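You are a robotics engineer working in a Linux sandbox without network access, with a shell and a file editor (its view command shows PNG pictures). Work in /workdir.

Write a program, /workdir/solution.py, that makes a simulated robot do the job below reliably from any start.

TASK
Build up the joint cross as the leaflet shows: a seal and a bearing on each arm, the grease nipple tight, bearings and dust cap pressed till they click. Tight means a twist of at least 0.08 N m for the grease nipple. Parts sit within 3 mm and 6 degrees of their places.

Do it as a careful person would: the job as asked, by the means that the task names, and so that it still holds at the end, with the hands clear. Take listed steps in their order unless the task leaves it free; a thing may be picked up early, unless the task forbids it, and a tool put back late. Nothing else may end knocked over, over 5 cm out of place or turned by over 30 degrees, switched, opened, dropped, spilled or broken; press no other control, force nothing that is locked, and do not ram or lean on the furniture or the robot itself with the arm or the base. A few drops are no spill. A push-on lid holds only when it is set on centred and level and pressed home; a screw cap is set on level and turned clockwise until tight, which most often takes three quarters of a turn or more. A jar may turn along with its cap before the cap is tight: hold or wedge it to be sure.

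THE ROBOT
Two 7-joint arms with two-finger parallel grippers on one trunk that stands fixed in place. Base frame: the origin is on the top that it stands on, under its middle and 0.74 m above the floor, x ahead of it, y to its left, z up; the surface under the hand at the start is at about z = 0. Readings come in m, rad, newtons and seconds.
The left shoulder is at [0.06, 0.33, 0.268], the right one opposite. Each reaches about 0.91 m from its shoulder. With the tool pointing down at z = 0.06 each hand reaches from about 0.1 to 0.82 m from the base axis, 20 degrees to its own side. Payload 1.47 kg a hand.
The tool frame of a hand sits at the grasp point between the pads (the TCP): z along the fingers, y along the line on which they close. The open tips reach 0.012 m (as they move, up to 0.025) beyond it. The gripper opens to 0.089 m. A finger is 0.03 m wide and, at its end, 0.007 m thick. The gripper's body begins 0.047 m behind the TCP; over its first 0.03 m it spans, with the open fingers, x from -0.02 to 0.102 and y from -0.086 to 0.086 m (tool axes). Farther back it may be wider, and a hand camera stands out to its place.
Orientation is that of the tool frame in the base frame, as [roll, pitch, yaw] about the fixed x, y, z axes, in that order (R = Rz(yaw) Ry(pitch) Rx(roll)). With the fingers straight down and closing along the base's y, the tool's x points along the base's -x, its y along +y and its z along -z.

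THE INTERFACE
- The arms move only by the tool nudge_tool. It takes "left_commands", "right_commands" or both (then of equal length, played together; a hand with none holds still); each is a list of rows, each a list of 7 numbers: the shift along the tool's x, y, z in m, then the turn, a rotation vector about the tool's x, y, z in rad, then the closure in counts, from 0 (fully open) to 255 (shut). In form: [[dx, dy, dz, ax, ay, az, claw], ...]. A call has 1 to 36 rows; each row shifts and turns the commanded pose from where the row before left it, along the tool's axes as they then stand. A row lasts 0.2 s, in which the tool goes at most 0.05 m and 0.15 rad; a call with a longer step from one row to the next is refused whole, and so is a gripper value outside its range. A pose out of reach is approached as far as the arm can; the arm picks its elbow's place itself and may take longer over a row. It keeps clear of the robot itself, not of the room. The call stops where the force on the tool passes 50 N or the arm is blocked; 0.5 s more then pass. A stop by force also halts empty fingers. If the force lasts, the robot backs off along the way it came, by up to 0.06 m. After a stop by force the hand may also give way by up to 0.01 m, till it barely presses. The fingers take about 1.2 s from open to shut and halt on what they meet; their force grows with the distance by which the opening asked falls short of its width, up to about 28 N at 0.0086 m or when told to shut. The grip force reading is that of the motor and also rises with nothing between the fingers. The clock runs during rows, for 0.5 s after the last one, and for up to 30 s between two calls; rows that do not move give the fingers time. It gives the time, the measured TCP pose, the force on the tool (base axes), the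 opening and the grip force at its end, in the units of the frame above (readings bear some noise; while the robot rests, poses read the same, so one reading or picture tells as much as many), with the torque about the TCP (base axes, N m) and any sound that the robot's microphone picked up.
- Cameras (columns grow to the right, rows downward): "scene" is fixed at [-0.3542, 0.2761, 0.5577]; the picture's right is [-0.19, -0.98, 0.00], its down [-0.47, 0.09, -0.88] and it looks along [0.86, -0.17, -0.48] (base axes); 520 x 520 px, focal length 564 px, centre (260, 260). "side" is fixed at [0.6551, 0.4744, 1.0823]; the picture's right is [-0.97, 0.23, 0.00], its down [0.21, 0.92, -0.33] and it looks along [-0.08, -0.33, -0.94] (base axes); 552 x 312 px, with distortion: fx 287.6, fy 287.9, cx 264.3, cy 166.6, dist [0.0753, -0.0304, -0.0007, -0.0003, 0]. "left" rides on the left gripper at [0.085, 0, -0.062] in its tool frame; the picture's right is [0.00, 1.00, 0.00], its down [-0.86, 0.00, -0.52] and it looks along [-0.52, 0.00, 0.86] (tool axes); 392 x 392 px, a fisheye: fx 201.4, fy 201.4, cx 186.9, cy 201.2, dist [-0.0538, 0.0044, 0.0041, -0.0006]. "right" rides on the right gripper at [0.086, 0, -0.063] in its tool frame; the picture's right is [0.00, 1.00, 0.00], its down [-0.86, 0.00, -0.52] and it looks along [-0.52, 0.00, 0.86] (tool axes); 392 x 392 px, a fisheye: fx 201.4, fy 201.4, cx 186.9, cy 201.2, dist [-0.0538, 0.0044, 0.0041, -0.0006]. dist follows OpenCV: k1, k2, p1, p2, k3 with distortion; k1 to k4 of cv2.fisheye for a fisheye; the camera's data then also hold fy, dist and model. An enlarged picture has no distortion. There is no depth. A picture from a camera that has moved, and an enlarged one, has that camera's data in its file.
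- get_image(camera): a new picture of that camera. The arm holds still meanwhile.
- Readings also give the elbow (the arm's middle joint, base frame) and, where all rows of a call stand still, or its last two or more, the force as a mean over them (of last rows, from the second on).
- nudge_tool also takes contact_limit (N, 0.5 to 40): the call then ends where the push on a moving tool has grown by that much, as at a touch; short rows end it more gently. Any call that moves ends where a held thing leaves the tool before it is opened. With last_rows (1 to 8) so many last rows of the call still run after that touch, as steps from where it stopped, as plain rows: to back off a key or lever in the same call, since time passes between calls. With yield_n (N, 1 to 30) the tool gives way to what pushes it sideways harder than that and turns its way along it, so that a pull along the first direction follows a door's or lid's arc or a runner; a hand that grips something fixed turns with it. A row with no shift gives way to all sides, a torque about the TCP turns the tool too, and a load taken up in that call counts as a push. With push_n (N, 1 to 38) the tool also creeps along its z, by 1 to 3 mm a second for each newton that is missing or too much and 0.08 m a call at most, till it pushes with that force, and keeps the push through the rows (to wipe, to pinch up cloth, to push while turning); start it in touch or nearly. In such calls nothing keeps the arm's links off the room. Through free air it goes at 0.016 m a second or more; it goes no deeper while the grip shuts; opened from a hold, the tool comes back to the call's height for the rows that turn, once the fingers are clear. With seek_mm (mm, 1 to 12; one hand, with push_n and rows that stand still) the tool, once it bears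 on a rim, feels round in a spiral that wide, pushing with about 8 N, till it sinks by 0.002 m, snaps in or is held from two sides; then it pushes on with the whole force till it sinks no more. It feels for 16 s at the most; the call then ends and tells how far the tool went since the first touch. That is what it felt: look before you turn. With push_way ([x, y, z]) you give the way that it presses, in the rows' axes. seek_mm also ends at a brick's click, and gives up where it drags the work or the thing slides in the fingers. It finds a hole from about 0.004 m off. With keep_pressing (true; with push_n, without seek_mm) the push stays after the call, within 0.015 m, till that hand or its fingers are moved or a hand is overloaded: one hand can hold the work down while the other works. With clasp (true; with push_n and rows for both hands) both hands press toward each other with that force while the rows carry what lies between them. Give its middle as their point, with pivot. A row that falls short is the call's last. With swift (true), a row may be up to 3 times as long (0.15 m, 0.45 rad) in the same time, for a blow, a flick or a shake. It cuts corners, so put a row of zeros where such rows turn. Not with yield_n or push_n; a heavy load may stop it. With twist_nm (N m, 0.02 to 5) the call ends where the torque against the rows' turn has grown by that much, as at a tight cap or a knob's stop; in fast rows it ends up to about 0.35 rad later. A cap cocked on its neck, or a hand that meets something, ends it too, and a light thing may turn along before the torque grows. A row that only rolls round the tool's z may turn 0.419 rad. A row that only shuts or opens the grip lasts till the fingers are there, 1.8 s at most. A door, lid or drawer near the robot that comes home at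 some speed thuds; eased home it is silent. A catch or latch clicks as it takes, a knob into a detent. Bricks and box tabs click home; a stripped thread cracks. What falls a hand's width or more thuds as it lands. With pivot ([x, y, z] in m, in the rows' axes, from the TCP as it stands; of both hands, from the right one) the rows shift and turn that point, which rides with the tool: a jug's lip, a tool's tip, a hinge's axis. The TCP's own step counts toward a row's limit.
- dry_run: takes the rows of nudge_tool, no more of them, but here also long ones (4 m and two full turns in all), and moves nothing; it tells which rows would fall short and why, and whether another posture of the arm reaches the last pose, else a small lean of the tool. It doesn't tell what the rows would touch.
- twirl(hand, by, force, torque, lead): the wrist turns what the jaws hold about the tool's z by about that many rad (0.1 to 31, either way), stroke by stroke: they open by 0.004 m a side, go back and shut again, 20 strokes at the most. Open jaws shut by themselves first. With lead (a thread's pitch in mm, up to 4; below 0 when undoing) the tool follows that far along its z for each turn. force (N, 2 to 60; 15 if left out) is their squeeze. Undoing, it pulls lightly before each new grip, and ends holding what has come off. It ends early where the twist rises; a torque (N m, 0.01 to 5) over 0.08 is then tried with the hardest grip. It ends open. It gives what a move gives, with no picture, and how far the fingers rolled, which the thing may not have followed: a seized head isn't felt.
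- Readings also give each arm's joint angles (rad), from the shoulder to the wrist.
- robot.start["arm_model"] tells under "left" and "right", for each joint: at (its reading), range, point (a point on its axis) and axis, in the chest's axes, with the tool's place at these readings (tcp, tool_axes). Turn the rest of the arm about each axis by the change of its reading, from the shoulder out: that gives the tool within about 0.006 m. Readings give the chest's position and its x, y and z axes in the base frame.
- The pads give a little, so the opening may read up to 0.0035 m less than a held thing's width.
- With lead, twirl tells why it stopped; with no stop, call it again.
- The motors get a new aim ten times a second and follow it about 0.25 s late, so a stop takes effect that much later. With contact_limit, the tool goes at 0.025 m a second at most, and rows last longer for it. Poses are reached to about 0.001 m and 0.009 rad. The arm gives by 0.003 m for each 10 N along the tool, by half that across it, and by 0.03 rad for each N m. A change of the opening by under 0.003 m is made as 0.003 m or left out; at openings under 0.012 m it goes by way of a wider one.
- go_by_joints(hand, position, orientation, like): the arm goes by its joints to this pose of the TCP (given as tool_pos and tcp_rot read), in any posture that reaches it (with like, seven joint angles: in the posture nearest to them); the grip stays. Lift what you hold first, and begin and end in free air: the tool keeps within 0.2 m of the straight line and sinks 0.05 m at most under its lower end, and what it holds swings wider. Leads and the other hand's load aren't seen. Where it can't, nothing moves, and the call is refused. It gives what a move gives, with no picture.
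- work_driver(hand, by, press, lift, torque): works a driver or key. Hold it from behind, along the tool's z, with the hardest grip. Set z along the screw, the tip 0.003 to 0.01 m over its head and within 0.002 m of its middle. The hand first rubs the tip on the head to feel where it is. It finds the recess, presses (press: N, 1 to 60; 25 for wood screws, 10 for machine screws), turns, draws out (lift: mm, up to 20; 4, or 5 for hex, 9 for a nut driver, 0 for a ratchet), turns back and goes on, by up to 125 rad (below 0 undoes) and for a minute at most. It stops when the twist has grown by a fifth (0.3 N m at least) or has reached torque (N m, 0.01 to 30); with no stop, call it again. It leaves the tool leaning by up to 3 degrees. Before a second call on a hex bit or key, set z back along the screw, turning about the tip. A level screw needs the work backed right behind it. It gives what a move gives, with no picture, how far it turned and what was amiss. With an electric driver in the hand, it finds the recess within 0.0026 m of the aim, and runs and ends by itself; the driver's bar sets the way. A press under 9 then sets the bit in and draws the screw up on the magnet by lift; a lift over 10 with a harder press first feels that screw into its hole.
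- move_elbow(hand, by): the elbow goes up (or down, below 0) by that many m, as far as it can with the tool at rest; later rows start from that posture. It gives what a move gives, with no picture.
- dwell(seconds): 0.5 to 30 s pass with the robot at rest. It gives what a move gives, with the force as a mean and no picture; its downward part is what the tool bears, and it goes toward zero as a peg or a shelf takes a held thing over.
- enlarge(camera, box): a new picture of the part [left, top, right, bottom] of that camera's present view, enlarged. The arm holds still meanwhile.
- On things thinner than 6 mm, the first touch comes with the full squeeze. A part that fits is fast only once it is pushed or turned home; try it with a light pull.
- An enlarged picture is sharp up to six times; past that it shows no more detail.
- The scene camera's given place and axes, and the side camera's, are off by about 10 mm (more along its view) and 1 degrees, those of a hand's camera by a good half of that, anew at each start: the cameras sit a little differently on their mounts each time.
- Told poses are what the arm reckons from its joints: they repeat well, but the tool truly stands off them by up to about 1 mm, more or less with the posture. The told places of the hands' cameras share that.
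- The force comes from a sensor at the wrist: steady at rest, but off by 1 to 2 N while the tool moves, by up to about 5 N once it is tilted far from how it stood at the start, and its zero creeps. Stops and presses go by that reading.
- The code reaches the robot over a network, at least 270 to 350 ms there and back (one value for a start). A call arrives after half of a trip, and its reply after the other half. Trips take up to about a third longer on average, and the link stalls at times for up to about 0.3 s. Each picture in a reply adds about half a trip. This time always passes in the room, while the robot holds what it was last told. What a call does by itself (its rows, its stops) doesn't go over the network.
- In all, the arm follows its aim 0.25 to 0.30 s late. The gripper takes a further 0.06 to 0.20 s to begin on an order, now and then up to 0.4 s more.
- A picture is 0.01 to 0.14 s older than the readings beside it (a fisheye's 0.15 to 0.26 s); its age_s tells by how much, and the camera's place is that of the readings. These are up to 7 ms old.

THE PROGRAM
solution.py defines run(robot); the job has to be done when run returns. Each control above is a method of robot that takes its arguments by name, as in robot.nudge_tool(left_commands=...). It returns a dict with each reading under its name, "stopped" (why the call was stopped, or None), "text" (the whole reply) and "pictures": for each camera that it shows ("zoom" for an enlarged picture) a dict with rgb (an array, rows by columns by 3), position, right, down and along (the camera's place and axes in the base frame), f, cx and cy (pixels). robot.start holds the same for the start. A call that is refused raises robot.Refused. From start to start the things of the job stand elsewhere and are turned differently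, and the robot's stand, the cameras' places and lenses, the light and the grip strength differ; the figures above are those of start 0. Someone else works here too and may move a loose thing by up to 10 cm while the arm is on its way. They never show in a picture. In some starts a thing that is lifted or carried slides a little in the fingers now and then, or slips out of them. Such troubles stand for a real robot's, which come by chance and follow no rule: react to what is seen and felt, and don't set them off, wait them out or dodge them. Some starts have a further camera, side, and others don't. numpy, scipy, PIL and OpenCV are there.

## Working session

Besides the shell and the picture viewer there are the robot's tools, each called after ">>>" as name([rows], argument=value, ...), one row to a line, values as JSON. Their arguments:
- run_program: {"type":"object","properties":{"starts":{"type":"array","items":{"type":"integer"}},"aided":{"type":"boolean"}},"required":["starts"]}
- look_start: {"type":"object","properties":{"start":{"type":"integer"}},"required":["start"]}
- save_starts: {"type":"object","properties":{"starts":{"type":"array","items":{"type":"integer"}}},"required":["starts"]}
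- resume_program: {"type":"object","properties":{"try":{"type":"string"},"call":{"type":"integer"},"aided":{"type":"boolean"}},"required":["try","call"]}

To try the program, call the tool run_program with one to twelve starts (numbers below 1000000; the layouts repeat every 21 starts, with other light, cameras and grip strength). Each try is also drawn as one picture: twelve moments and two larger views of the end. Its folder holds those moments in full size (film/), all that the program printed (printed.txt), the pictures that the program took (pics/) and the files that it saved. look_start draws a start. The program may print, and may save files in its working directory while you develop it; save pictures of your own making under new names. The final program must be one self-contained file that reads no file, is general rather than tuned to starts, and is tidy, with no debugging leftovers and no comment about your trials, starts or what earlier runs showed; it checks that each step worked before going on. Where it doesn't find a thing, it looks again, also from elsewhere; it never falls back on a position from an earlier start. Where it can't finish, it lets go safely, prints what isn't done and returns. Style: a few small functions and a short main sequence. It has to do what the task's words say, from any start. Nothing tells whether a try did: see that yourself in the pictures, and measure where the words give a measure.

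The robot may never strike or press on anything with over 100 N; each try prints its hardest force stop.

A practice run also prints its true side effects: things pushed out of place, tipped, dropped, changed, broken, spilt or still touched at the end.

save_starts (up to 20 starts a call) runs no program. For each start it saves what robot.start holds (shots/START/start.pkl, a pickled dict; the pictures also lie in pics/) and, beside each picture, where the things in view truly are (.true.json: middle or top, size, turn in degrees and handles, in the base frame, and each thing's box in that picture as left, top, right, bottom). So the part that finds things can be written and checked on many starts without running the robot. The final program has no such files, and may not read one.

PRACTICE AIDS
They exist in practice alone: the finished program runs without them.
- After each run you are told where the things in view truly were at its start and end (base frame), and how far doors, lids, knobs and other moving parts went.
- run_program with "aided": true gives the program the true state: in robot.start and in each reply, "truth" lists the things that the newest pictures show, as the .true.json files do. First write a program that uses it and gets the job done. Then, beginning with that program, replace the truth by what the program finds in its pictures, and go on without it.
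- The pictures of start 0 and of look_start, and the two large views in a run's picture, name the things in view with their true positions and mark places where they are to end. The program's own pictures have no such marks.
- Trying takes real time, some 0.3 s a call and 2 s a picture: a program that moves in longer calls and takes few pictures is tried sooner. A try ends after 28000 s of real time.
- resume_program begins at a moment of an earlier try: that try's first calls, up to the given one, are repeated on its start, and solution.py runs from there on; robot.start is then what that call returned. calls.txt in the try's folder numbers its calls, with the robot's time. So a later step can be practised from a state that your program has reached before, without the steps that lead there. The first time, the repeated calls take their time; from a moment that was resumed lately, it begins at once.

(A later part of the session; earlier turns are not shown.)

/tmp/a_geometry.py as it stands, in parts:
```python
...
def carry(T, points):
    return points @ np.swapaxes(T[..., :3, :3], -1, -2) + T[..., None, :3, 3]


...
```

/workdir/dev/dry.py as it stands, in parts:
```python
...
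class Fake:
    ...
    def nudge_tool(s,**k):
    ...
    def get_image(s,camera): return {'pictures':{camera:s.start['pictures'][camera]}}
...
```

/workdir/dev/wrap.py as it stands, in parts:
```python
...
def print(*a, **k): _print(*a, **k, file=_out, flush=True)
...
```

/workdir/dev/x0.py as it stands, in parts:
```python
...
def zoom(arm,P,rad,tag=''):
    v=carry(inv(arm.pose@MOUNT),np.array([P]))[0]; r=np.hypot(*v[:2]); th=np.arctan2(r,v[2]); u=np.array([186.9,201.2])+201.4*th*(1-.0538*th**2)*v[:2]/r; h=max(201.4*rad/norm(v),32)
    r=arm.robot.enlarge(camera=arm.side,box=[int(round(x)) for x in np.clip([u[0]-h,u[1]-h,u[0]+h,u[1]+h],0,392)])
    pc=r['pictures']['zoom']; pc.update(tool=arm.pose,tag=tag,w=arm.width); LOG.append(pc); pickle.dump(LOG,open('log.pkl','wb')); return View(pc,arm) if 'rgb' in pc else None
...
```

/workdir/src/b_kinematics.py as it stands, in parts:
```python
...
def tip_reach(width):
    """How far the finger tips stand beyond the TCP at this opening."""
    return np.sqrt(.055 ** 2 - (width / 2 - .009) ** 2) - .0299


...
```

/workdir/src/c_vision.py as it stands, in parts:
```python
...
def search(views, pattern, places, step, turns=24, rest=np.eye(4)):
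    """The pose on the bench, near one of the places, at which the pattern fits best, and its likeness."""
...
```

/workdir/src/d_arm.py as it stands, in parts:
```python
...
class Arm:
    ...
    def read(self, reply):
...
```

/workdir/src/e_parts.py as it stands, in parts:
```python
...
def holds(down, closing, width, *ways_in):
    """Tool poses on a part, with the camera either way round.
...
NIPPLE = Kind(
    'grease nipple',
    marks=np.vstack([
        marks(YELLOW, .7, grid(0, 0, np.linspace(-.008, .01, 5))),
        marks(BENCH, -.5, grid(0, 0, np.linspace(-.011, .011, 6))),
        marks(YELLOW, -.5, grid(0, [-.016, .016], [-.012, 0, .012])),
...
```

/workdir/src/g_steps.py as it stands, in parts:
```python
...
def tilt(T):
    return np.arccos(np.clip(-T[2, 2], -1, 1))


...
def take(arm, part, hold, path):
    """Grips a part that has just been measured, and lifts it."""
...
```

```bash
cd /workdir && cat > dev/nip.py <<'E'
import glob,re
rows=[]
for f in sorted(glob.glob('runs/0[2-4]*/log.txt')):
    L=open(f).read().split('\n'); take=None
    for i,l in enumerate(L):
        m=re.search(r'take (\w+) grease nipple hold (\d+) tilt (\d+).*?(x \S+)?$',l)
        if m: take=m
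        elif ' take ' in l: take=None
        if 'put_on w' in l and take:
            j=i+1; n=0; sh=[]; cf=[]
            while j<len(L) and not L[j].startswith('[') and not L[j].startswith('END'):
                n+='measure_held' in L[j]
                if 'feel short' in L[j]: sh.append(L[j].split()[2])
                if 'put_on cross' in L[j]: cf.append(L[j].split()[4])
                j+=1
            rows.append((f[5:-8],take[2],take[3],n,sh,cf,L[j][:40].split('] ')[-1]))
import collections
for r in rows:
    if r[0]>='030' and (r[3]!=1 or int(r[1])>=4): print(*r)
print(collections.Counter((r[1],r[3]) for r in rows if r[0]>='030'))
E
python dev/nip.py; grep -n -B2 -A22 "^NIPPLE" src/e_parts.py | head -80
```

```text
033_start106 4 65 1 [] ['0.24'] screw_tight 
033_start74 0 5 0 [] [] recover !!!!
033_start75 0 5 4 [] ['0.32', '0.31', '0.28', '0.32'] recover !!!!
033_start75 0 5 4 [] ['0.31', '0.29', '0.30', '0.31'] recover !!!!
033_start75 0 5 4 [] ['0.31', '0.31', '0.29', '0.31'] recover !!!!
033_start75 0 5 4 [] ['0.32', '0.31', '0.30', '0.32'] screw_tight 
033_start85 4 65 4 [] ['0.33', '0.33', '0.34', '0.37'] recover !!!!
033_start85 4 65 3 [] ['0.35', '0.28', '0.31'] screw_tight 
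037_start77 0 5 0 [] [] recover !!!!
037_start80 0 5 2 ['1.6', '1.4'] ['0.37', '0.37'] screw_tight 
038_start101 0 5 2 ['1.1', '1.2'] ['0.64', '0.61'] screw_tight 
038_start99 0 5 0 [] [] recover !!!!
043_start104 4 65 1 ['4.0'] ['0.32'] screw_tight 
Counter({('0', 1): 37, ('0', 4): 4, ('0', 0): 3, ('4', 1): 2, ('0', 2): 2, ('4', 4): 1, ('4', 3): 1})
162-    (.4, -.005), (.55, -.0025), (.7, -.001), (.85, .0005))]))
163-FAR_SKEWED = holds(-X, Y, .0225, *either_way((0, .0068, -.015), (.12, .0068, -.013)))
164:NIPPLE = Kind(
165-    'grease nipple',
166-    marks=np.vstack([
167-        marks(YELLOW, .7, grid(0, 0, np.linspace(-.008, .01, 5))),
168-        marks(BENCH, -.5, grid(0, 0, np.linspace(-.011, .011, 6))),
169-        marks(YELLOW, -.5, grid(0, [-.016, .016], [-.012, 0, .012])),
170-        marks(BENCH, .4, grid(0, [-.015, .015], [-.012, 0, .012]))]),
171-    rests=[frame(.0085 * Z, X, Z)],
172-    model=[rod(.0098, -.0051, .0051, facets=6),
173-           Turned([(0, .002), (.00475, .002), (.00475, .0123), (.0037, .0133), (0, .0133)], 24),
174-           Turned(BALL_PROFILE, 24, smooth=True)],
175-    solids=[solid(np.eye(4), .0098, .0051), solid(pose(-.001 * Z), .0048, .0145)],
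176-    balls=np.array([[0, 0, z, .011] for z in (-.006, .004)]),
177-    holds=[
178-        # By the hexagon with the thread left free, by its middle, end to end, askew, and from far aslant.
179-        Hold(holds(-X, Y, .0197, (.1, .0068, -.0258))[1:], 60, .03, .0197, .03, True, 0),
180-        Hold(holds(-X, Y, .0197, *either_way(*[(lean, .0066, .018 * lean - .015) for lean in (0, .2, .4, .6, .8)])),
181-             60, .03, .0197, .03, False, .2),
182-        Hold(rocked(END_TO_END, Y, (0, .09, -.09)), 60, .04, .0293, .04, False, .8),
183-        Hold([T for way in (X, -X)
184-              for T in rocked(SKEWED, way, (.25, .4, .55)) + rocked(FAR_SKEWED, way, (.7, .85, 1, 1.2))],
185-             60, .035, .022, .035, False, 2.4),
186-        Hold(holds(-X, Y, .0197, (1.15, .0068, -.0008))[:1], 60, .03, .0197, .03, True, 3.2)],
```

```bash
cd /workdir && sed -n 1,400p src/d_arm.py | grep -n -A34 -E "def (feel|settle|ease_off|slide)\(" | cut -d- -f2- | cut -c1-125 | head -110
```

```text
53:    def slide(self, goal, step=.02, rest=0, **options):
        """Goes straight to the goal. Tells whether it got there with no stop."""
        start, shift, turn = self.aim, goal[:3, 3] - self.aim[:3, 3], turn_of(inv(self.aim) @ goal)
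        n = min(int(max(norm(shift) / step, norm(turn) / .12)) + 1, 36 - rest)
        steps = [np.r_[shift / n @ (start @ pose(turn=turn * i / n))[:3, :3], turn / n] for i in range(n)]
        self.aim = goal
        self.rows(steps + [np.zeros(6)] * rest, **options)
        return not self.stopped and norm(self.pose[:3, 3] - goal[:3, 3]) < .008

62:    def settle(self, goal):
        """Comes to rest at a pose in free air, and makes up for what the aim is off by."""
        for _ in range(3):
            self.slide(goal, rest=2)
            miss = inv(self.pose) @ goal
            if norm(miss[:3, 3]) < .0005 and norm(turn_of(miss)) < .012:
                break
            self.aim = self.pose
        self.idle = self.force

72:    def feel(self, goal, way, force):
        """Creeps on from rest, giving way sideways, till a click or a force. Gives how far short it ended."""
        clicks = self.clicks
        for _ in range(30):
            felt, short = self.force - self.idle, (goal - self.pose)[:3, 3] @ way
            push = -felt @ way
            if short < .0005 or push > force or self.clicks > clicks or self.stopped:
                break
            ahead, aside = min(short + .0003, .0003 * (force + 2 - push), .004), felt + push * way
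            self.slide(shifted(self.aim, ahead * way + .0003 * aside * ramp(norm(aside) - 1.2, 1)), step=.002)
        return short

84:    def ease_off(self, way):
        self.slide(shifted(self.pose, -.0005 * way), step=.004)

    def holding(self):
        return self.part is not None and self.width > .002 and abs(self.width - self.hold.width) < .0042

    def toward_pads(self):
        """The way from the held part's middle to the nearest point of the pads."""
        middle = self.held[:3, 3]
        return self.pose[:3, :3] @ unit(np.clip(middle, [-.015, -1, -1], [.015, 1, tip_reach(self.width)]) - middle)

    def rest(self):
        self.read(self.robot.dwell(seconds=.6))

    def grip(self, width):
        self.claw = int(np.clip(round(255 * (1 - width / OPEN)), 0, 255))
        self.rows([np.zeros(6)])

    def swing(self, q):
        """Goes by the joints to a posture, and tells whether the arm took that one.

        The stages are short enough to keep to the way that was checked, and gentle with a load.
        """
        stages = np.linspace(self.q, q, 9)
        way, turn = tool_poses(self.side, stages), np.abs(q - self.q)[:6].max()
        places, goal = way[:, :3, 3], shifted(way[-1], self.bias)
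        bulge = norm(places - np.linspace(places[0], places[-1], 9), axis=1).max()
        length = norm(np.diff(places, axis=0), axis=1).sum()
        if bulge > .045 or turn > 1.5 or self.part and length > .07:
            return self.swing(stages[4]) and self.swing(q)
        try:
            self.read(self.robot.go_by_joints(
                hand=self.side, position=places[-1].tolist(), like=q.tolist(),
                orientation=Rotation.from_matrix(goal[:3, :3]).as_euler('xyz').tolist()))
            self.aim = self.pose if self.stopped else goal
```

```bash
cd /workdir && sed -n 186,192p src/e_parts.py; grep -n -A12 "^Joint" src/e_parts.py | head -30; sed -n 20,52p src/d_arm.py; cat > solution.py <<'E'
import numpy as np
from scipy.spatial.transform import Rotation
def run(robot):
    s = robot.start
    R = Rotation.from_euler('xyz', s['left_tcp_rot']).as_matrix()
    r = robot.nudge_tool(left_commands=[[0]*6+[255]]*3, push_n=8, seek_mm=4, push_way=(R.T @ [0,0,-1]).tolist())
    for k in ('t','left_tool_pos','left_tcp_rot','left_wrist_force','left_grip_width','stopped'): print(k, r.get(k))
    print(r['text'][:400])
    print([k for k in r if not k.startswith(('left','right'))])
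    r = robot.get_image(camera='left')
    for t in r.get('truth', []):
        if 'grease nipple' in t['name']: print(t)
E
```

```text
        Hold(holds(-X, Y, .0197, (1.15, .0068, -.0008))[:1], 60, .03, .0197, .03, True, 3.2)],
    joint=Joint([frame(.1175 * Z, -Z, X)], .004, .0042, holds(Z, Y, .018, (0, -.001, -.015))[:1], .03, 5))
CAP = Kind(
    'dust cap',
    marks=np.vstack([marks(YELLOW, 1, loop(.003, 0, 6)), marks(YELLOW, -.7, loop(.016, 0, 8))]),
    rests=[frame(.0075 * Z, -Z, X), frame(.007 * Z, X, Z), frame(.0075 * Z, Z, X)],
    model=[Turned(CAP_PROFILE, 24)],
51:Joint = namedtuple('Joint', 'seats short depth tools opening force')
52-# A kind of thing: its colour marks, its ways to rest on the bench (the handiest first), its edges,
53-# and its bulk as solids and as balls.
54-Kind = namedtuple('Kind', 'name marks rests model solids balls holds joint', defaults=((), None))
55-
56-AXIS_Z, TOP_Z = .078, .1123
57-TRUNNIONS = [frame(AXIS_Z * Z, -heading(np.pi / 4 + k * np.pi / 2), Z) for k in range(4)]
58-BOARD = pose([0, -.098, 0], 1.04 * X) @ pose(.15 * Y)
59-SLOTS = {name: [frame([x, y, z], -Y, Z) for x in (-.05, .05)]
60-         for name, y, z in (('seal', -.04, .037), ('bearing', .035, .0378))}
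61-PEG = frame([.024, 0, .0335], -Z, X)
62-SHUT_TIPS = holds(-Z, Y, 0, (0, -.001, -.015), (.3, -.001, 0), (.6, -.001, 0), (.9, -.001, 0))
63-
    def read(self, reply):
        def reading(name):
            return np.array(reply[f'{self.side}_{name}'], float)

        self.pose = pose(reading('tool_pos') + self.bias, Rotation.from_euler('xyz', reading('tcp_rot')).as_rotvec())
        self.q, self.width = reading('joint angles'), float(reading('grip_width'))
        self.force = reading('wrist_force')
        self.stopped, self.text = reply.get('stopped'), reply.get('text', '')
        self.clicks += 'snap' in (reply.get('heard') or '')

    def hand(self):
        return np.vstack([hand_balls(self.width)] + ([moved(self.held, self.part.kind.balls)] if self.part else []))

    def balls(self, q=None):
        middles, radii = arm_balls(self.side, self.q if q is None else q, self.hand())
        return np.c_[middles[0], radii]

    def close_up(self, place, radius):
        """An enlarged picture of the ball of this radius round a place."""
        wide = View(self.lens, self)
        pixel, far = wide.project(place)
        if not np.isfinite(far):
            raise Trouble('the place to be looked at is out of view')
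        half = max(self.lens['f'] * radius / far, wide.size[0] / 12)
        box = np.clip(np.r_[pixel - half, pixel + half], 0, wide.size[0]).round().astype(int).tolist()
        return View(self.robot.enlarge(camera=self.side, box=box)['pictures']['zoom'], self)

    def rows(self, steps, **options):
        rows = [[*map(float, step), self.claw] for step in steps]
        self.read(self.robot.nudge_tool(**{self.side + '_commands': rows}, **options))
        if self.stopped or 'push_n' in options or 'yield_n' in options or 'out of reach' in self.text:
            self.aim = self.pose
```

>>> resume_program(try="042_start104", call=556, aided=true)

```text
start 104: the program ran to its end; ended at 927 s after 2 calls; force stops 0; side effects: cross nipple is still touched; picture: runs/045_start104/film.png
truly, at the start (base frame, m): red seal middle [0.166, 0.202, 0.037], turned -94.0 degrees; red seal middle [0.16, 0.102, 0.037], turned -94.0 degrees; red seal middle [0.251, 0.46, 0.037], turned -89.0 degrees; red seal middle [0.254, 0.36, 0.037], turned -89.0 degrees; needle bearing middle [0.241, 0.197, 0.038], turned -94.0 degrees; needle bearing middle [0.235, 0.097, 0.038], turned -94.0 degrees; needle bearing middle [0.326, 0.462, 0.038], turned -89.0 degrees; needle bearing middle [0.329, 0.362, 0.038], turned -89.0 degrees; grease nipple middle [0.111, -0.232, 0.009], turned -120.0 degrees; yellow dust cap middle [0.246, -0.274, 0.034], turned -7.0 degrees; bearing cradle middle [0.293, 0.411, 0.008], turned -89.0 degrees; leaflet middle [0.523, 0.187, 0.133], turned -82.0 degrees; bearing cradle middle [0.203, 0.149, 0.008], turned -94.0 degrees
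truly, at the end (base frame, m): red seal middle [0.241, -0.044, 0.077], turned -45.0 degrees; red seal middle [0.241, -0.116, 0.077], turned -135.0 degrees; red seal middle [0.169, -0.044, 0.077], turned 45.0 degrees; red seal middle [0.169, -0.116, 0.077], turned 135.0 degrees; needle bearing middle [0.255, -0.13, 0.078], turned -135.0 degrees; needle bearing middle [0.255, -0.03, 0.078], turned -45.0 degrees; needle bearing middle [0.155, -0.13, 0.078], turned 135.0 degrees; needle bearing middle [0.155, -0.03, 0.078], turned 45.0 degrees; grease nipple middle [0.212, -0.078, 0.127], turned -147.0 degrees; yellow dust cap middle [0.246, -0.274, 0.034], turned -7.0 degrees; nipple holder middle [0.249, -0.25, 0.017], turned -97.0 degrees; bearing cradle middle [0.203, 0.149, 0.008], turned -94.0 degrees; gripper finger middle [0.168, -0.905, 0.015], turned 8.0 degrees; gripper finger middle [0.176, -0.84, 0.015], turned 16.0 degrees; gripper finger middle [0.16, -0.97, 0.015], turned 0.0 degrees; leaflet middle [0.523, 0.187, 0.133], turned -82.0 degrees
t 926.6
left_tool_pos [0.2213, -0.093, 0.1422]
left_tcp_rot [3.14, 0.457, -1.017]
left_wrist_force [2.5, 0.5, 5.7]
left_grip_width 0.0195
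stopped None
t: 926.6
left_tool_pos: [0.2213, -0.093, 0.1422]
left_tcp_rot: [3.14, 0.457, -1.017]
left_wrist_force: [2.5, 0.5, 5.7]
left_mean force: [-0.03, -0.13, 8.08]
left_wrist_torque: [0.03, 0.12, 0.03]
left_grip_width: 0.0195
left_grip_force: 27.8
left_joint angles: [1.127, 0.398, 0.049, 1.747, 0.054, 1.449, 0.141]
left_elbow: [0.1268, 0.183, 0.5181]
right_tool_pos: [-0.0402, -0.8762, 0.3375]
right_tcp_r
['stopped', 'text', 't', 'the left tool went since the first touch', 'chest position', 'chest axes', 'truth', 'pictures']
{'name': 'grease nipple', 'centre': [0.212, -0.078, 0.127], 'size': [0.02, 0.017, 0.029], 'yaw': -147.0, 'tilt': 8, 'foot_top_z': [0.111, 0.142]}
```

```bash
cd /workdir && cat > solution.py <<'E'
import numpy as np
from scipy.spatial.transform import Rotation
def run(robot):
    s = robot.start
    R = Rotation.from_euler('xyz', s['left_tcp_rot']).as_matrix()
    r = robot.nudge_tool(left_commands=[[*(R.T @ [0,0,.006]),0,0,0,255]]+[[0]*6+[255]]*3)
    home = np.array(r['left_tool_pos']); home[:2] = s['left_tool_pos'][:2]; home[2] = .144
    fwd = R[:, 2] * [1,1,0]; fwd /= np.linalg.norm(fwd); side = R[:, 1]
    def go(p, n=2):
        nonlocal r
        for _ in range(n):
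            d = p - r['left_tool_pos']
            r = robot.nudge_tool(left_commands=[[*(R.T @ d).tolist(),0,0,0,255]]+[[0]*6+[255]]*3)
    def tr():
        return [(t['centre'], t['tilt']) for t in robot.get_image(camera='left')['truth'] if 'grease nipple' in t['name']]
    for a, b in [(0,0),(1,0),(-1,0),(0,1),(0,-1),(2,0),(-2,0),(1,1),(1,-1),(-1,1),(-1,-1),(0,2),(0,-2)]:
        go(home + .001*(a*fwd+b*side)); f0 = np.array(r['left_wrist_force']); p0 = np.array(r['left_tool_pos'])
        down = 0
        while down < .0075:
            r = robot.nudge_tool(left_commands=[[*(R.T @ [0,0,-.001]).tolist(),0,0,0,255]]+[[0]*6+[255]]*2); down += .001
            f = np.array(r['left_wrist_force']) - f0
            if f[2] > 3.5: break
        p = np.array(r['left_tool_pos'])
        print(a, b, 'at %.1f %.1f' % (1000*(p0-home)@fwd, 1000*(p0-home)@side), '-> %.1f %.1f z %.4f' % (1000*(p-home)@fwd, 1000*(p-home)@side, p[2]), 'F %.1f %.1f %.1f' % (f@fwd, f@side, f[2]), tr())
        r = robot.nudge_tool(left_commands=[[*(R.T @ [0,0,down]).tolist(),0,0,0,255]]+[[0]*6+[255]]*3)
E
```

```text
(no output)
```

>>> resume_program(try="042_start104", call=556, aided=true)

```text
start 104: the program ran to its end; ended at 1079 s after 108 calls; force stops 0; side effects: cross nipple is still touched; picture: runs/046_start104/film.png
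truly, at the start (base frame, m): red seal middle [0.166, 0.202, 0.037], turned -94.0 degrees; red seal middle [0.16, 0.102, 0.037], turned -94.0 degrees; red seal middle [0.251, 0.46, 0.037], turned -89.0 degrees; red seal middle [0.254, 0.36, 0.037], turned -89.0 degrees; needle bearing middle [0.241, 0.197, 0.038], turned -94.0 degrees; needle bearing middle [0.235, 0.097, 0.038], turned -94.0 degrees; needle bearing middle [0.326, 0.462, 0.038], turned -89.0 degrees; needle bearing middle [0.329, 0.362, 0.038], turned -89.0 degrees; grease nipple middle [0.111, -0.232, 0.009], turned -120.0 degrees; yellow dust cap middle [0.246, -0.274, 0.034], turned -7.0 degrees; bearing cradle middle [0.293, 0.411, 0.008], turned -89.0 degrees; leaflet middle [0.523, 0.187, 0.133], turned -82.0 degrees; bearing cradle middle [0.203, 0.149, 0.008], turned -94.0 degrees
truly, at the end (base frame, m): red seal middle [0.241, -0.044, 0.077], turned -45.0 degrees; red seal middle [0.241, -0.116, 0.077], turned -135.0 degrees; red seal middle [0.169, -0.044, 0.077], turned 45.0 degrees; red seal middle [0.169, -0.116, 0.077], turned 135.0 degrees; needle bearing middle [0.255, -0.13, 0.078], turned -135.0 degrees; needle bearing middle [0.255, -0.03, 0.078], turned -45.0 degrees; needle bearing middle [0.155, -0.13, 0.078], turned 135.0 degrees; needle bearing middle [0.155, -0.03, 0.078], turned 45.0 degrees; grease nipple middle [0.207, -0.079, 0.129], turned -159.0 degrees; yellow dust cap middle [0.246, -0.274, 0.034], turned -7.0 degrees; nipple holder middle [0.249, -0.25, 0.017], turned -97.0 degrees; bearing cradle middle [0.203, 0.149, 0.008], turned -94.0 degrees; gripper finger middle [0.168, -0.905, 0.015], turned 8.0 degrees; gripper finger middle [0.176, -0.84, 0.015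], turned 16.0 degrees; gripper finger middle [0.16, -0.97, 0.015], turned 0.0 degrees; leaflet middle [0.523, 0.187, 0.133], turned -82.0 degrees
0 0 at -0.2 -0.7 -> -0.0 -0.2 z 0.1414 F 0.5 0.7 5.6 [([0.206, -0.079, 0.126], 2)]
1 0 at 1.7 0.7 -> 1.3 0.6 z 0.1419 F 0.5 -0.8 5.5 [([0.204, -0.079, 0.126], 2)]
-1 0 at -1.0 0.0 -> -1.0 0.2 z 0.1416 F 0.5 0.1 3.6 [([0.206, -0.081, 0.126], 2)]
0 1 at -0.5 0.9 -> -0.6 1.0 z 0.1414 F 2.2 -0.4 5.5 [([0.205, -0.081, 0.126], 2)]
0 -1 at 0.5 -1.1 -> -0.2 -0.3 z 0.1415 F 0.6 1.0 4.5 [([0.206, -0.08, 0.126], 2)]
2 0 at 2.2 0.1 -> 2.0 0.2 z 0.1418 F 1.2 -0.2 5.3 [([0.204, -0.078, 0.126], 2)]
-2 0 at -1.9 -0.3 -> -2.3 0.1 z 0.1423 F 0.5 0.1 6.0 [([0.207, -0.082, 0.127], 2)]
1 1 at 1.4 1.4 -> 1.1 1.8 z 0.1419 F 1.1 -0.4 5.4 [([0.204, -0.079, 0.126], 2)]
1 -1 at 1.1 -0.3 -> 0.9 -0.4 z 0.1419 F 1.1 0.4 5.5 [([0.206, -0.079, 0.126], 2)]
-1 1 at -0.8 0.8 -> -0.9 1.0 z 0.1416 F 1.8 -0.3 5.2 [([0.205, -0.081, 0.126], 2)]
-1 -1 at -1.2 -1.3 -> -1.4 -1.0 z 0.1421 F 0.2 0.1 4.6 [([0.207, -0.081, 0.127], 2)]
0 2 at 0.1 2.6 -> -0.0 2.6 z 0.1418 F 0.7 0.4 5.1 [([0.203, -0.081, 0.127], 2)]
0 -2 at 0.1 -1.7 -> -0.4 -1.6 z 0.1420 F 1.0 -0.0 5.6 [([0.207, -0.079, 0.127], 2)]
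```

```bash
cd /workdir && cat > solution.py <<'E'
import numpy as np
from scipy.spatial.transform import Rotation
def run(robot):
    s = robot.start
    R = Rotation.from_euler('xyz', s['left_tcp_rot']).as_matrix()
    def rows(ds, rest=2):
        return robot.nudge_tool(left_commands=[[*(R.T @ d).tolist(),0,0,0,255] for d in ds]+[[0]*6+[255]]*rest)
    r = rows([[0,0,.006]], 3)
    home = np.array(r['left_tool_pos']); home[:2] = s['left_tool_pos'][:2]; home[2] = .144
    fwd = R[:, 2] * [1,1,0]; fwd /= np.linalg.norm(fwd); side = R[:, 1]
    def tr():
        return [(t['centre'], t['tilt']) for t in robot.get_image(camera='left')['truth'] if 'grease nipple' in t['name']]
    def show(tag):
        p = np.array(r['left_tool_pos']); f = np.array(r['left_wrist_force']) - f0
        print(tag, '%.1f %.1f z %.1f F %.1f %.1f %.1f' % (1000*(p-home)@fwd, 1000*(p-home)@side, 1000*p[2], f@fwd, f@side, f[2]), end=' | ')
    for a, b in [(0,0),(1,0),(-1,0),(0,-1),(0,1.5),(1,1.5),(-1,-1),(0,0)]:
        for _ in range(2): r = rows([home + .001*(a*fwd+b*side) - r['left_tool_pos']], 3)
        f0 = np.array(r['left_wrist_force']); down = 0
        while down < .0075:
            r = rows([[0,0,-.001]]); down += .001
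            if r['left_wrist_force'][2] - f0[2] > 3.5: break
        show('%s %s:' % (a, b))
        for rad in (.0006, .0012, .0018):
            if r['left_wrist_force'][2] - f0[2] < 2: break
            t = np.linspace(0, 2*np.pi, 9)
            pts = np.vstack([np.zeros(3), rad*(np.outer(np.cos(t), fwd) + np.outer(np.sin(t), side)), np.zeros(3)])
            r = rows(np.diff(pts, axis=0)); show('')
        r = rows([[0,0,-.001]]); down += .001; show('on')
        print(tr())
        r = rows([[0,0,down]], 3)
E
```

```text
(no output)
```

>>> resume_program(try="042_start104", call=556, aided=true)

```text
start 104: the program ran to its end; ended at 1114 s after 102 calls; force stops 0; side effects: cross nipple is still touched; picture: runs/047_start104/film.png
truly, at the start (base frame, m): red seal middle [0.166, 0.202, 0.037], turned -94.0 degrees; red seal middle [0.16, 0.102, 0.037], turned -94.0 degrees; red seal middle [0.251, 0.46, 0.037], turned -89.0 degrees; red seal middle [0.254, 0.36, 0.037], turned -89.0 degrees; needle bearing middle [0.241, 0.197, 0.038], turned -94.0 degrees; needle bearing middle [0.235, 0.097, 0.038], turned -94.0 degrees; needle bearing middle [0.326, 0.462, 0.038], turned -89.0 degrees; needle bearing middle [0.329, 0.362, 0.038], turned -89.0 degrees; grease nipple middle [0.111, -0.232, 0.009], turned -120.0 degrees; yellow dust cap middle [0.246, -0.274, 0.034], turned -7.0 degrees; bearing cradle middle [0.293, 0.411, 0.008], turned -89.0 degrees; leaflet middle [0.523, 0.187, 0.133], turned -82.0 degrees; bearing cradle middle [0.203, 0.149, 0.008], turned -94.0 degrees
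truly, at the end (base frame, m): red seal middle [0.241, -0.044, 0.077], turned -45.0 degrees; red seal middle [0.241, -0.116, 0.077], turned -135.0 degrees; red seal middle [0.169, -0.044, 0.077], turned 45.0 degrees; red seal middle [0.169, -0.116, 0.077], turned 135.0 degrees; needle bearing middle [0.255, -0.13, 0.078], turned -135.0 degrees; needle bearing middle [0.255, -0.03, 0.078], turned -45.0 degrees; needle bearing middle [0.155, -0.13, 0.078], turned 135.0 degrees; needle bearing middle [0.155, -0.03, 0.078], turned 45.0 degrees; grease nipple middle [0.205, -0.08, 0.128], turned -150.0 degrees; yellow dust cap middle [0.246, -0.274, 0.034], turned -7.0 degrees; nipple holder middle [0.249, -0.25, 0.017], turned -97.0 degrees; bearing cradle middle [0.203, 0.149, 0.008], turned -94.0 degrees; gripper finger middle [0.168, -0.905, 0.015], turned 8.0 degrees; gripper finger middle [0.176, -0.84, 0.015], turned 16.0 degrees; gripper finger middle [0.16, -0.97, 0.015], turned 0.0 degrees; leaflet middle [0.523, 0.187, 0.133], turned -82.0 degrees
0 0: -0.0 -0.2 z 141.4 F 0.5 0.7 5.6 |  0.0 -0.1 z 141.4 F 0.5 0.8 5.5 |  0.0 -0.1 z 141.4 F 0.2 0.3 5.5 |  0.3 -0.1 z 141.4 F 0.4 0.5 5.5 | on 0.3 -0.1 z 141.4 F 1.7 0.1 7.9 | [([0.206, -0.079, 0.126], 2)]
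1 0: 1.1 0.6 z 141.9 F 1.0 -0.6 5.2 |  0.7 0.6 z 141.4 F -2.2 0.7 2.4 |  0.8 0.4 z 141.5 F -2.8 0.6 2.6 |  0.8 0.4 z 141.5 F -2.4 0.7 2.7 | on 0.7 0.4 z 141.4 F -1.6 0.5 4.7 | [([0.205, -0.079, 0.126], 1)]
-1 0: -1.1 0.9 z 141.5 F 1.2 0.0 3.6 |  -1.2 0.8 z 141.3 F 0.7 0.0 3.7 |  -1.1 0.5 z 141.3 F -0.1 0.8 3.7 |  -0.5 -0.1 z 141.4 F 1.9 0.1 4.3 | on -0.5 -0.1 z 141.4 F 3.1 -0.2 6.5 | [([0.206, -0.08, 0.126], 2)]
0 -1: 0.3 -1.3 z 142.2 F 1.8 -0.1 5.1 |  -0.1 -1.3 z 142.2 F 1.6 -0.0 5.0 |  -0.1 -1.6 z 142.2 F -0.6 0.5 4.7 |  -0.0 -0.4 z 141.4 F 0.6 1.8 4.6 | on -0.0 -0.4 z 141.4 F 0.5 2.0 4.4 | [([0.206, -0.079, 0.126], 2)]
0 1.5: -0.2 1.8 z 141.3 F 0.6 -0.9 6.4 |  -0.1 1.8 z 141.3 F -1.5 -0.5 5.5 |  0.2 1.6 z 141.3 F -1.0 -1.7 5.5 |  0.3 1.5 z 141.3 F 0.8 -1.8 6.3 | on 0.3 1.5 z 141.3 F 1.8 -2.1 8.5 | [([0.204, -0.08, 0.126], 2)]
1 1.5: 0.4 1.5 z 141.5 F -0.0 -0.2 5.0 |  0.4 1.5 z 141.5 F -0.4 -0.6 5.0 |  0.4 1.5 z 141.5 F -0.2 -0.2 4.9 |  0.4 1.4 z 141.5 F -0.2 -0.5 5.3 | on 0.4 1.4 z 141.5 F 3.1 -1.1 8.6 | [([0.204, -0.08, 0.126], 1)]
-1 -1: -0.7 -0.3 z 141.5 F 1.3 0.4 6.3 |  -0.6 -0.2 z 141.5 F -0.8 1.0 5.2 |  -0.3 -0.3 z 141.5 F 1.3 0.8 6.2 |  -0.1 -0.4 z 141.5 F 1.1 0.6 6.2 | on -0.1 -0.4 z 141.5 F 2.2 0.2 8.6 | [([0.206, -0.08, 0.126], 1)]
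0 0: -0.3 0.7 z 141.4 F 1.3 -0.3 5.3 |  -0.3 0.7 z 141.4 F 1.5 -0.3 5.5 |  -0.3 0.6 z 141.4 F 1.4 -0.4 5.7 |  -0.0 0.7 z 141.4 F 1.3 -0.6 5.3 | on -0.0 0.7 z 141.4 F 2.2 -0.6 7.6 | [([0.205, -0.08, 0.126], 1)]
```

```bash
cd /workdir && ls runs/044_start104/pics runs/044_start104/film; python - <<'E'
from PIL import Image
import glob
im=Image.open('runs/044_start104/film.png'); print(im.size)
a=im.crop((120,600,520,1000)).crop((100,120,320,340)).resize((600,600),Image.LANCZOS)
z=Image.open(sorted(glob.glob('runs/044_start104/pics/*zoom.png'))[-1]).resize((600,600))
o=Image.new('RGB',(1200,600)); o.paste(a,(0,0)); o.paste(z,(600,0)); o.save('dev/t.png')
E
```

```text
runs/044_start104/film:
00_0s.png
01_40s.png
02_83s.png
03_128s.png
04_184s.png
05_255s.png
06_317s.png
07_440s.png
08_602s.png
09_741s.png
10_866s.png
11_921s.png

runs/044_start104/pics:
612_left.json
612_left.png
613_zoom.json
613_zoom.png
614_scene.json
614_scene.png
(1280, 1000)
```

View /workdir/dev/t.png

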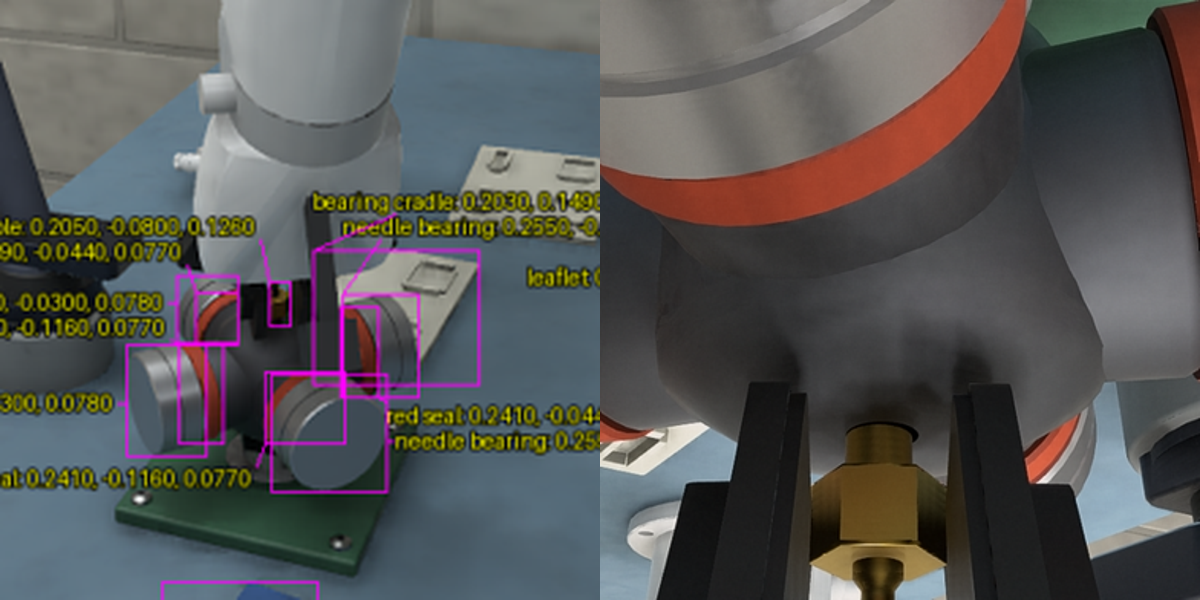

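```bash
cd /workdir && grep -n -A22 "^def holds" src/e_parts.py; grep -n -B1 -A8 "^def tip_reach\|^def hand_balls" src/*.py | cut -d- -f3- | head -50; grep -n "CROSS_\|^CROSS" -A3 src/e_parts.py | head -40; cat dev/dry.py | head -40
```

```text
21:def holds(down, closing, width, *ways_in):
22-    """Tool poses on a part, with the camera either way round.
23-
24-    A way in gives the lean from `down`, and how far down and aside the pads' lower corner then is.
25-    """
26-    square, poses = frame(0, down, np.cross(closing, down)), []
27-    for lean, depth, aside in ways_in:
28-        T = square @ pose([aside, 0, depth], lean * Y) @ pose([-.015 if lean < 0 else .015, 0, -tip_reach(width)])
29-        poses += spins(T, 180)
30-    return poses
31-
32-
33-def bulk(kind):
34-    return (norm(kind.balls[:, :3], axis=1) + kind.balls[:, 3]).max()
35-
36-
37-def either_way(*ways_in):
38-    return [(sign * lean, depth, sign * aside)
39-            for lean, depth, aside in ways_in for sign in ((1, -1) if lean else (1,))]
40-
41-
42-def rocked(tools, axis, angles):
43-    return [pose(turn=angle * axis) @ T for angle in angles for T in tools]

src/b_kinematics.py:29:def tip_reach(width):
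    """How far the finger tips stand beyond the TCP at this opening."""
    return np.sqrt(.055 ** 2 - (width / 2 - .009) ** 2) - .0299


src/b_kinematics.py:34:def hand_balls(width):
    """The gripper and its camera as balls (x, y, z, radius) in the tool frame."""
    tip, half = tip_reach(width), width / 2
    rows = (.0035, .0035, 5), (.01, .0035, 5), (.019, .006, 3), (.03, .007, 3)
    finger = [(x, half + r, tip - back, r) for back, r, n in rows for x in np.linspace(r - .015, .015 - r, n)]
    finger += [(x, half + y, tip - .0015, .0015) for x in (-.0135, .0135) for y in (.0015, .0055)]
    finger += [(0, half + .014, tip - .043, .018), (0, half + .026, tip - .062, .019),
               (0, .047 + half / 2, -.07, .019), (0, .02, -.07, .029)]
    body = [(0, 0, -.1, .043), (0, 0, -.13, .046), (.086, 0, -.064, .028),
88:CROSS = Kind(
89-    'cross',
90-    marks=np.vstack([
91-        marks(GREEN, 1, border(.066, .066, .0095, .015)), marks(GREEN, -.7, border(.088, .088, .005, .02)),
exec(open('/workdir/dev/lib.py').read())
import traceback
class Fake:
    class Refused(Exception): pass
    def __init__(s,n):
        s.start=load(n); s.q={h:np.array(s.start[h+'_joint angles']) for h in MIRROR}; s.w={h:OPEN for h in MIRROR}; s.calls=0; s.low=9; s.job=None; s.notes=[]
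    def reply(s,**k):
        r={'stopped':None,'text':'','heard':'',**k}; s.calls+=1
        for h,q in s.q.items():
            T=tool_poses(h,q)[0]; r.update({h+'_tool_pos':T[:3,3],h+'_tcp_rot':Rotation.from_matrix(T[:3,:3]).as_euler('xyz'),h+'_joint angles':q,h+'_grip_width':s.w[h],h+'_wrist_force':[0,0,0],h+'_wrist_torque':[0,0,0],h+'_grip_force':0})
        return r
    def check(s,h,qs):
        arm=[a for a in s.job.arms if a.side==h][0]; g=clearance(h,np.array(qs),arm.hand(),s.job.solids(arm))[:,0].min(); s.low=min(s.low,g) if s.calls>3 else 9
    def nudge_tool(s,**k):
        for h in MIRROR:
            rows=k.get(h+'_commands',[])
            if not rows: continue
            assert len(rows)<=36
            T=tool_poses(h,s.q[h])[0]
            for row in rows:
                assert norm(row[:3])<=.05 and norm(row[3:6])<=.15, row
                T=T@pose(row[:3],row[3:6])
            q,ok=reach(h,T[None],[s.q[h]]); s.q[h]=q[0]; s.w[h]=max(OPEN*(1-row[6]/255),s.hw); s.check(h,q)
            if not ok[0]: s.notes.append('OUT%s'%q[0].round(2))
        return s.reply()
    hw=0
    def go_by_joints(s,hand,position,orientation,like): s.check(hand,np.linspace(s.q[hand],like,8)); s.q[hand]=np.array(like); return s.reply()
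    def dwell(s,**k): return s.reply()
    def twirl(s,hand,**k):
        q=np.tile(s.q[hand],(24,1)); q[:,6]=np.linspace(-3,3,24); arm=s.job.arm
        s.notes.append('twirl%d'%(1000*clearance(hand,q,hand_balls(.03),s.job.solids(arm,*s.job.of_kind(NIPPLE)))[:,1].min())); return s.reply(stopped='twist')
    def enlarge(s,camera,**k): return {'pictures':{'zoom':s.start['pictures'][camera]}}
    def get_image(s,camera): return {'pictures':{camera:s.start['pictures'][camera]}}
def true_pose(s,kind,near=None):
    th=things(s); nm={'seal':'red seal','bearing':'needle bearing','grease nipple':'grease nipple','dust cap':'yellow dust cap','holder':'yellow dust cap','cradle':'bearing cradle'}[kind.name]
    c=[t for t in th if t['name']==nm]
    t=c[0] if near is None else min(c,key=lambda t:norm(t['centre']-near)); a=np.radians(t['yaw'])
    if kind is HOLDER: return pose(np.multiply(t['centre'],[1,1,0]),(a-np.pi/2)*Z)@pose(-.024*X)
    if kind is CRADLE:
        t=max(c,key=lambda t:min([norm(np.array(t['centre'])[:2]-k.pose[:2,3]) for k in F.job.of_kind(CRADLE) if k.pose is not None]+[9])); T=pose(np.multiply(t['centre'],[1,1,0]),np.radians(t['yaw'])*Z)
```

```bash
cd /workdir && export OMP_NUM_THREADS=1; sed -n 88,112p src/e_parts.py; cat > dev/h3.py <<'E'
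exec(open('/workdir/dev/lib.py').read())
for way in [(1.15,.0068,-.0008),(1.22,.0068,-.0008),(1.22,.0068,.0005),(1.22,.0068,-.0022),(1.24,.0068,-.0022)]:
    T=holds(-X,Y,.0197,way)[0]; t=tip_reach(.0197)
    c=carry(T,np.array([[.015,0,t],[-.015,0,t]])); f=c[0,0]/(c[0,0]-c[1,0])
    print(way,'corners (up,_,along) mm',(1000*c[:,[0,2]]).round(1).tolist(),'d %.1f'%(1000*(c[0]+f*(c[1]-c[0]))[2]),'tilt',tilt(NIPPLE.rests[0]@T).round(2))
E
python dev/h3.py; grep -h -E "take .* nipple hold 4" -A3 runs/0*/log.txt | cut -c1-170 | grep -E "take|measure"
```

```text
CROSS = Kind(
    'cross',
    marks=np.vstack([
        marks(GREEN, 1, border(.066, .066, .0095, .015)), marks(GREEN, -.7, border(.088, .088, .005, .02)),
        marks(DARK, .3, loop(.018, .1, 8)), marks(PALE, .15, [carry(T, -.062 * Z[None]) for T in TRUNNIONS])]),
    rests=[np.eye(4)],
    model=[*(Turned(TRUNNION_PROFILE, at=T) for T in TRUNNIONS), block(.15, .15, 0, .0095),
           rod(.0052, .105, TOP_Z, facets=20), rod(.025, .01, .05, edges=False),
           Turned([(.041 * np.sin(a), AXIS_Z - .0335 * np.cos(a)) for a in np.linspace(0, np.pi, 12)], edges=False)],
    solids=[solid(np.eye(4), .075, .075, .0105), solid(pose(.02 * Z), .032, .03),
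            solid(pose(AXIS_Z * Z), .0343), solid(pose(AXIS_Z * Z), .034, .022),
            *(solid(T, radius, half) for T in TRUNNIONS[:2] for radius, half in ((.0207, .0754), (.0263, .046)))],
    balls=np.array([[0, 0, AXIS_Z, .04]]
                   + [[*carry(T, -out * Z[None])[0], .022] for T in TRUNNIONS for out in (.045, .063)]))
CRADLE = Kind(
    'cradle',
    marks=np.vstack([
        marks(RED, .5, [carry(T, loop(.0255, 0, 12)) for T in SLOTS['seal']]),
        marks(RED, -.3, [carry(T, loop(.0255, 0, 6)) for T in SLOTS['bearing']]),
        marks(PALE, .8, border(.089, .059, .008, .02)), marks(PALE, -.6, border(.105, .075, .002, .02))]),
    rests=[np.eye(4)],
    model=[block(.19, .13, 0, .008)],
    solids=[solid(np.eye(4), .095, .065, .008),
            *(solid(pose([*T[:2, 3], 0]), .026, .018, .015) for T in SLOTS['seal'] + SLOTS['bearing'])],
    balls=np.c_[loop(1, .008, 4) * [.085, .05, 1], np.zeros(4)])
(1.15, 0.0068, -0.0008) corners (up,_,along) mm [[20.6, 11.5], [-6.8, -0.8]] d 2.2 tilt 1.15
(1.22, 0.0068, -0.0008) corners (up,_,along) mm [[21.4, 9.5], [-6.8, -0.8]] d 1.7 tilt 1.22
(1.22, 0.0068, 0.0005) corners (up,_,along) mm [[21.4, 10.8], [-6.8, 0.5]] d 3.0 tilt 1.22
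(1.22, 0.0068, -0.0022) corners (up,_,along) mm [[21.4, 8.1], [-6.8, -2.2]] d 0.3 tilt 1.22
(1.24, 0.0068, -0.0022) corners (up,_,along) mm [[21.6, 7.5], [-6.8, -2.2]] d 0.1 tilt 1.24
[601 t1080] take left grease nipple hold 4 tilt 65 aside 0.00
   #70 measure_held grease nipple found 0.78 at [0.2701 0.0453 0.1388] moved [ 0.3 -0.2  0.2] turn [ 0.001  0.029 -0.002] 
[616 t1168] take left grease nipple hold 4 tilt 65 aside 0.00
   #73 measure_held grease nipple found 0.82 at [0.2685 0.0455 0.1388] moved [ 1.1 -0.  -0.4] turn [-0.005  0.002 -0.005] 
[680 t1275] take left grease nipple hold 4 tilt 65 aside 0.00
   #83 measure_held grease nipple found 0.70 at [0.2712 0.0436 0.1388] moved [-1.7  0.   1. ] turn [ 0.011 -0.071  0.002] 
[508 t844] take left grease nipple hold 4 tilt 65 aside 0.00 x -0.008
   #63 measure_held grease nipple found 0.71 at [ 0.2057 -0.0812  0.1384] moved [ 1.6 -0.2 -0.2] turn [0.196 0.012 0.481] 
```

```bash
cd /workdir && export OMP_NUM_THREADS=1; ls shots | sort -n | tr '\n' ' '; sed -i 's/(1.15, .0068, -.0008))\[:1\]/(1.22, .0068, -.0022))[:1]/' src/e_parts.py && grep -n "1.22" src/e_parts.py; tail -22 dev/dry.py | cut -c1-220
```

```text
0 1 2 3 4 5 6 7 8 9 10 11 12 13 14 15 16 17 18 19 20 22 41 43 55 62 64 83 186:        Hold(holds(-X, Y, .0197, (1.22, .0068, -.0022))[:1], 60, .03, .0197, .03, True, 3.2)],
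    arm.close_up(part.pose[:3,3],.04)
    if not getattr(part,'taken',0) and not (part.stand and part.stand.home is not None): part.pose=true_pose(S,part.kind,part.pose[:3,3])
Job.sight=_sight
_take,_let=take,let_go
def take(arm,part,hold,tool):
    F.notes.append('%s%s%d/%d'%(arm.side[0].upper(),part.kind.name[0],[h is hold for h in part.kind.holds].index(True),np.degrees(tilt(tool[2])))); part.taken=1
    g=arm.grip
    def gg(w): F.hw=hold.width*(w==0); g(w)
    arm.grip=gg
    try: _take(arm,part,hold,tool)
    finally: del arm.grip
def let_go(arm): F.hw=0; F.notes[-1]+='>%d'%np.degrees(tilt(arm.pose)); _let(arm)
def short_of_seat(job,part): part.fast=True; part.pose=job.cross.pose@part.kind.joint.seats[part.seat]; job.arm.close_up(part.pose[:3,3],.04); return 0
_init=Job.__init__
def _i(s,r): _init(s,r); r.job=s
Job.__init__=_i
if __name__=='__main__':
  for S in map(int,sys.argv[1:]):
    F=Fake(S); t=time.time()
    try: run(F)
    except Exception: traceback.print_exc()
    print(S,'t%d calls %d low %.3f'%(time.time()-t,F.calls,F.low),' '.join(F.notes),flush=True)
```

>>> save_starts(starts=[104,85,106])

```text
shots/104: start.pkl, pics/000_scene.true.json, pics/000_right.true.json, pics/000_left.true.json, pics/000_side.true.json
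shots/85: start.pkl, pics/000_scene.true.json, pics/000_right.true.json, pics/000_left.true.json, pics/000_side.true.json
shots/106: start.pkl, pics/000_scene.true.json, pics/000_right.true.json, pics/000_left.true.json, pics/000_side.true.json
```

```bash
cd /workdir && export OMP_NUM_THREADS=1; (python dev/dry.py 104 20 41 62 83 > /tmp/a.txt 2>&1 &  python dev/dry.py 85 106 1 22 43 64 > /tmp/b.txt 2>&1; wait); cut -c1-260 /tmp/a.txt /tmp/b.txt
```

```text
Still running in the background as job /tmp/bash_jobs.1000/13edf39e05d5 (pid 14188).
```

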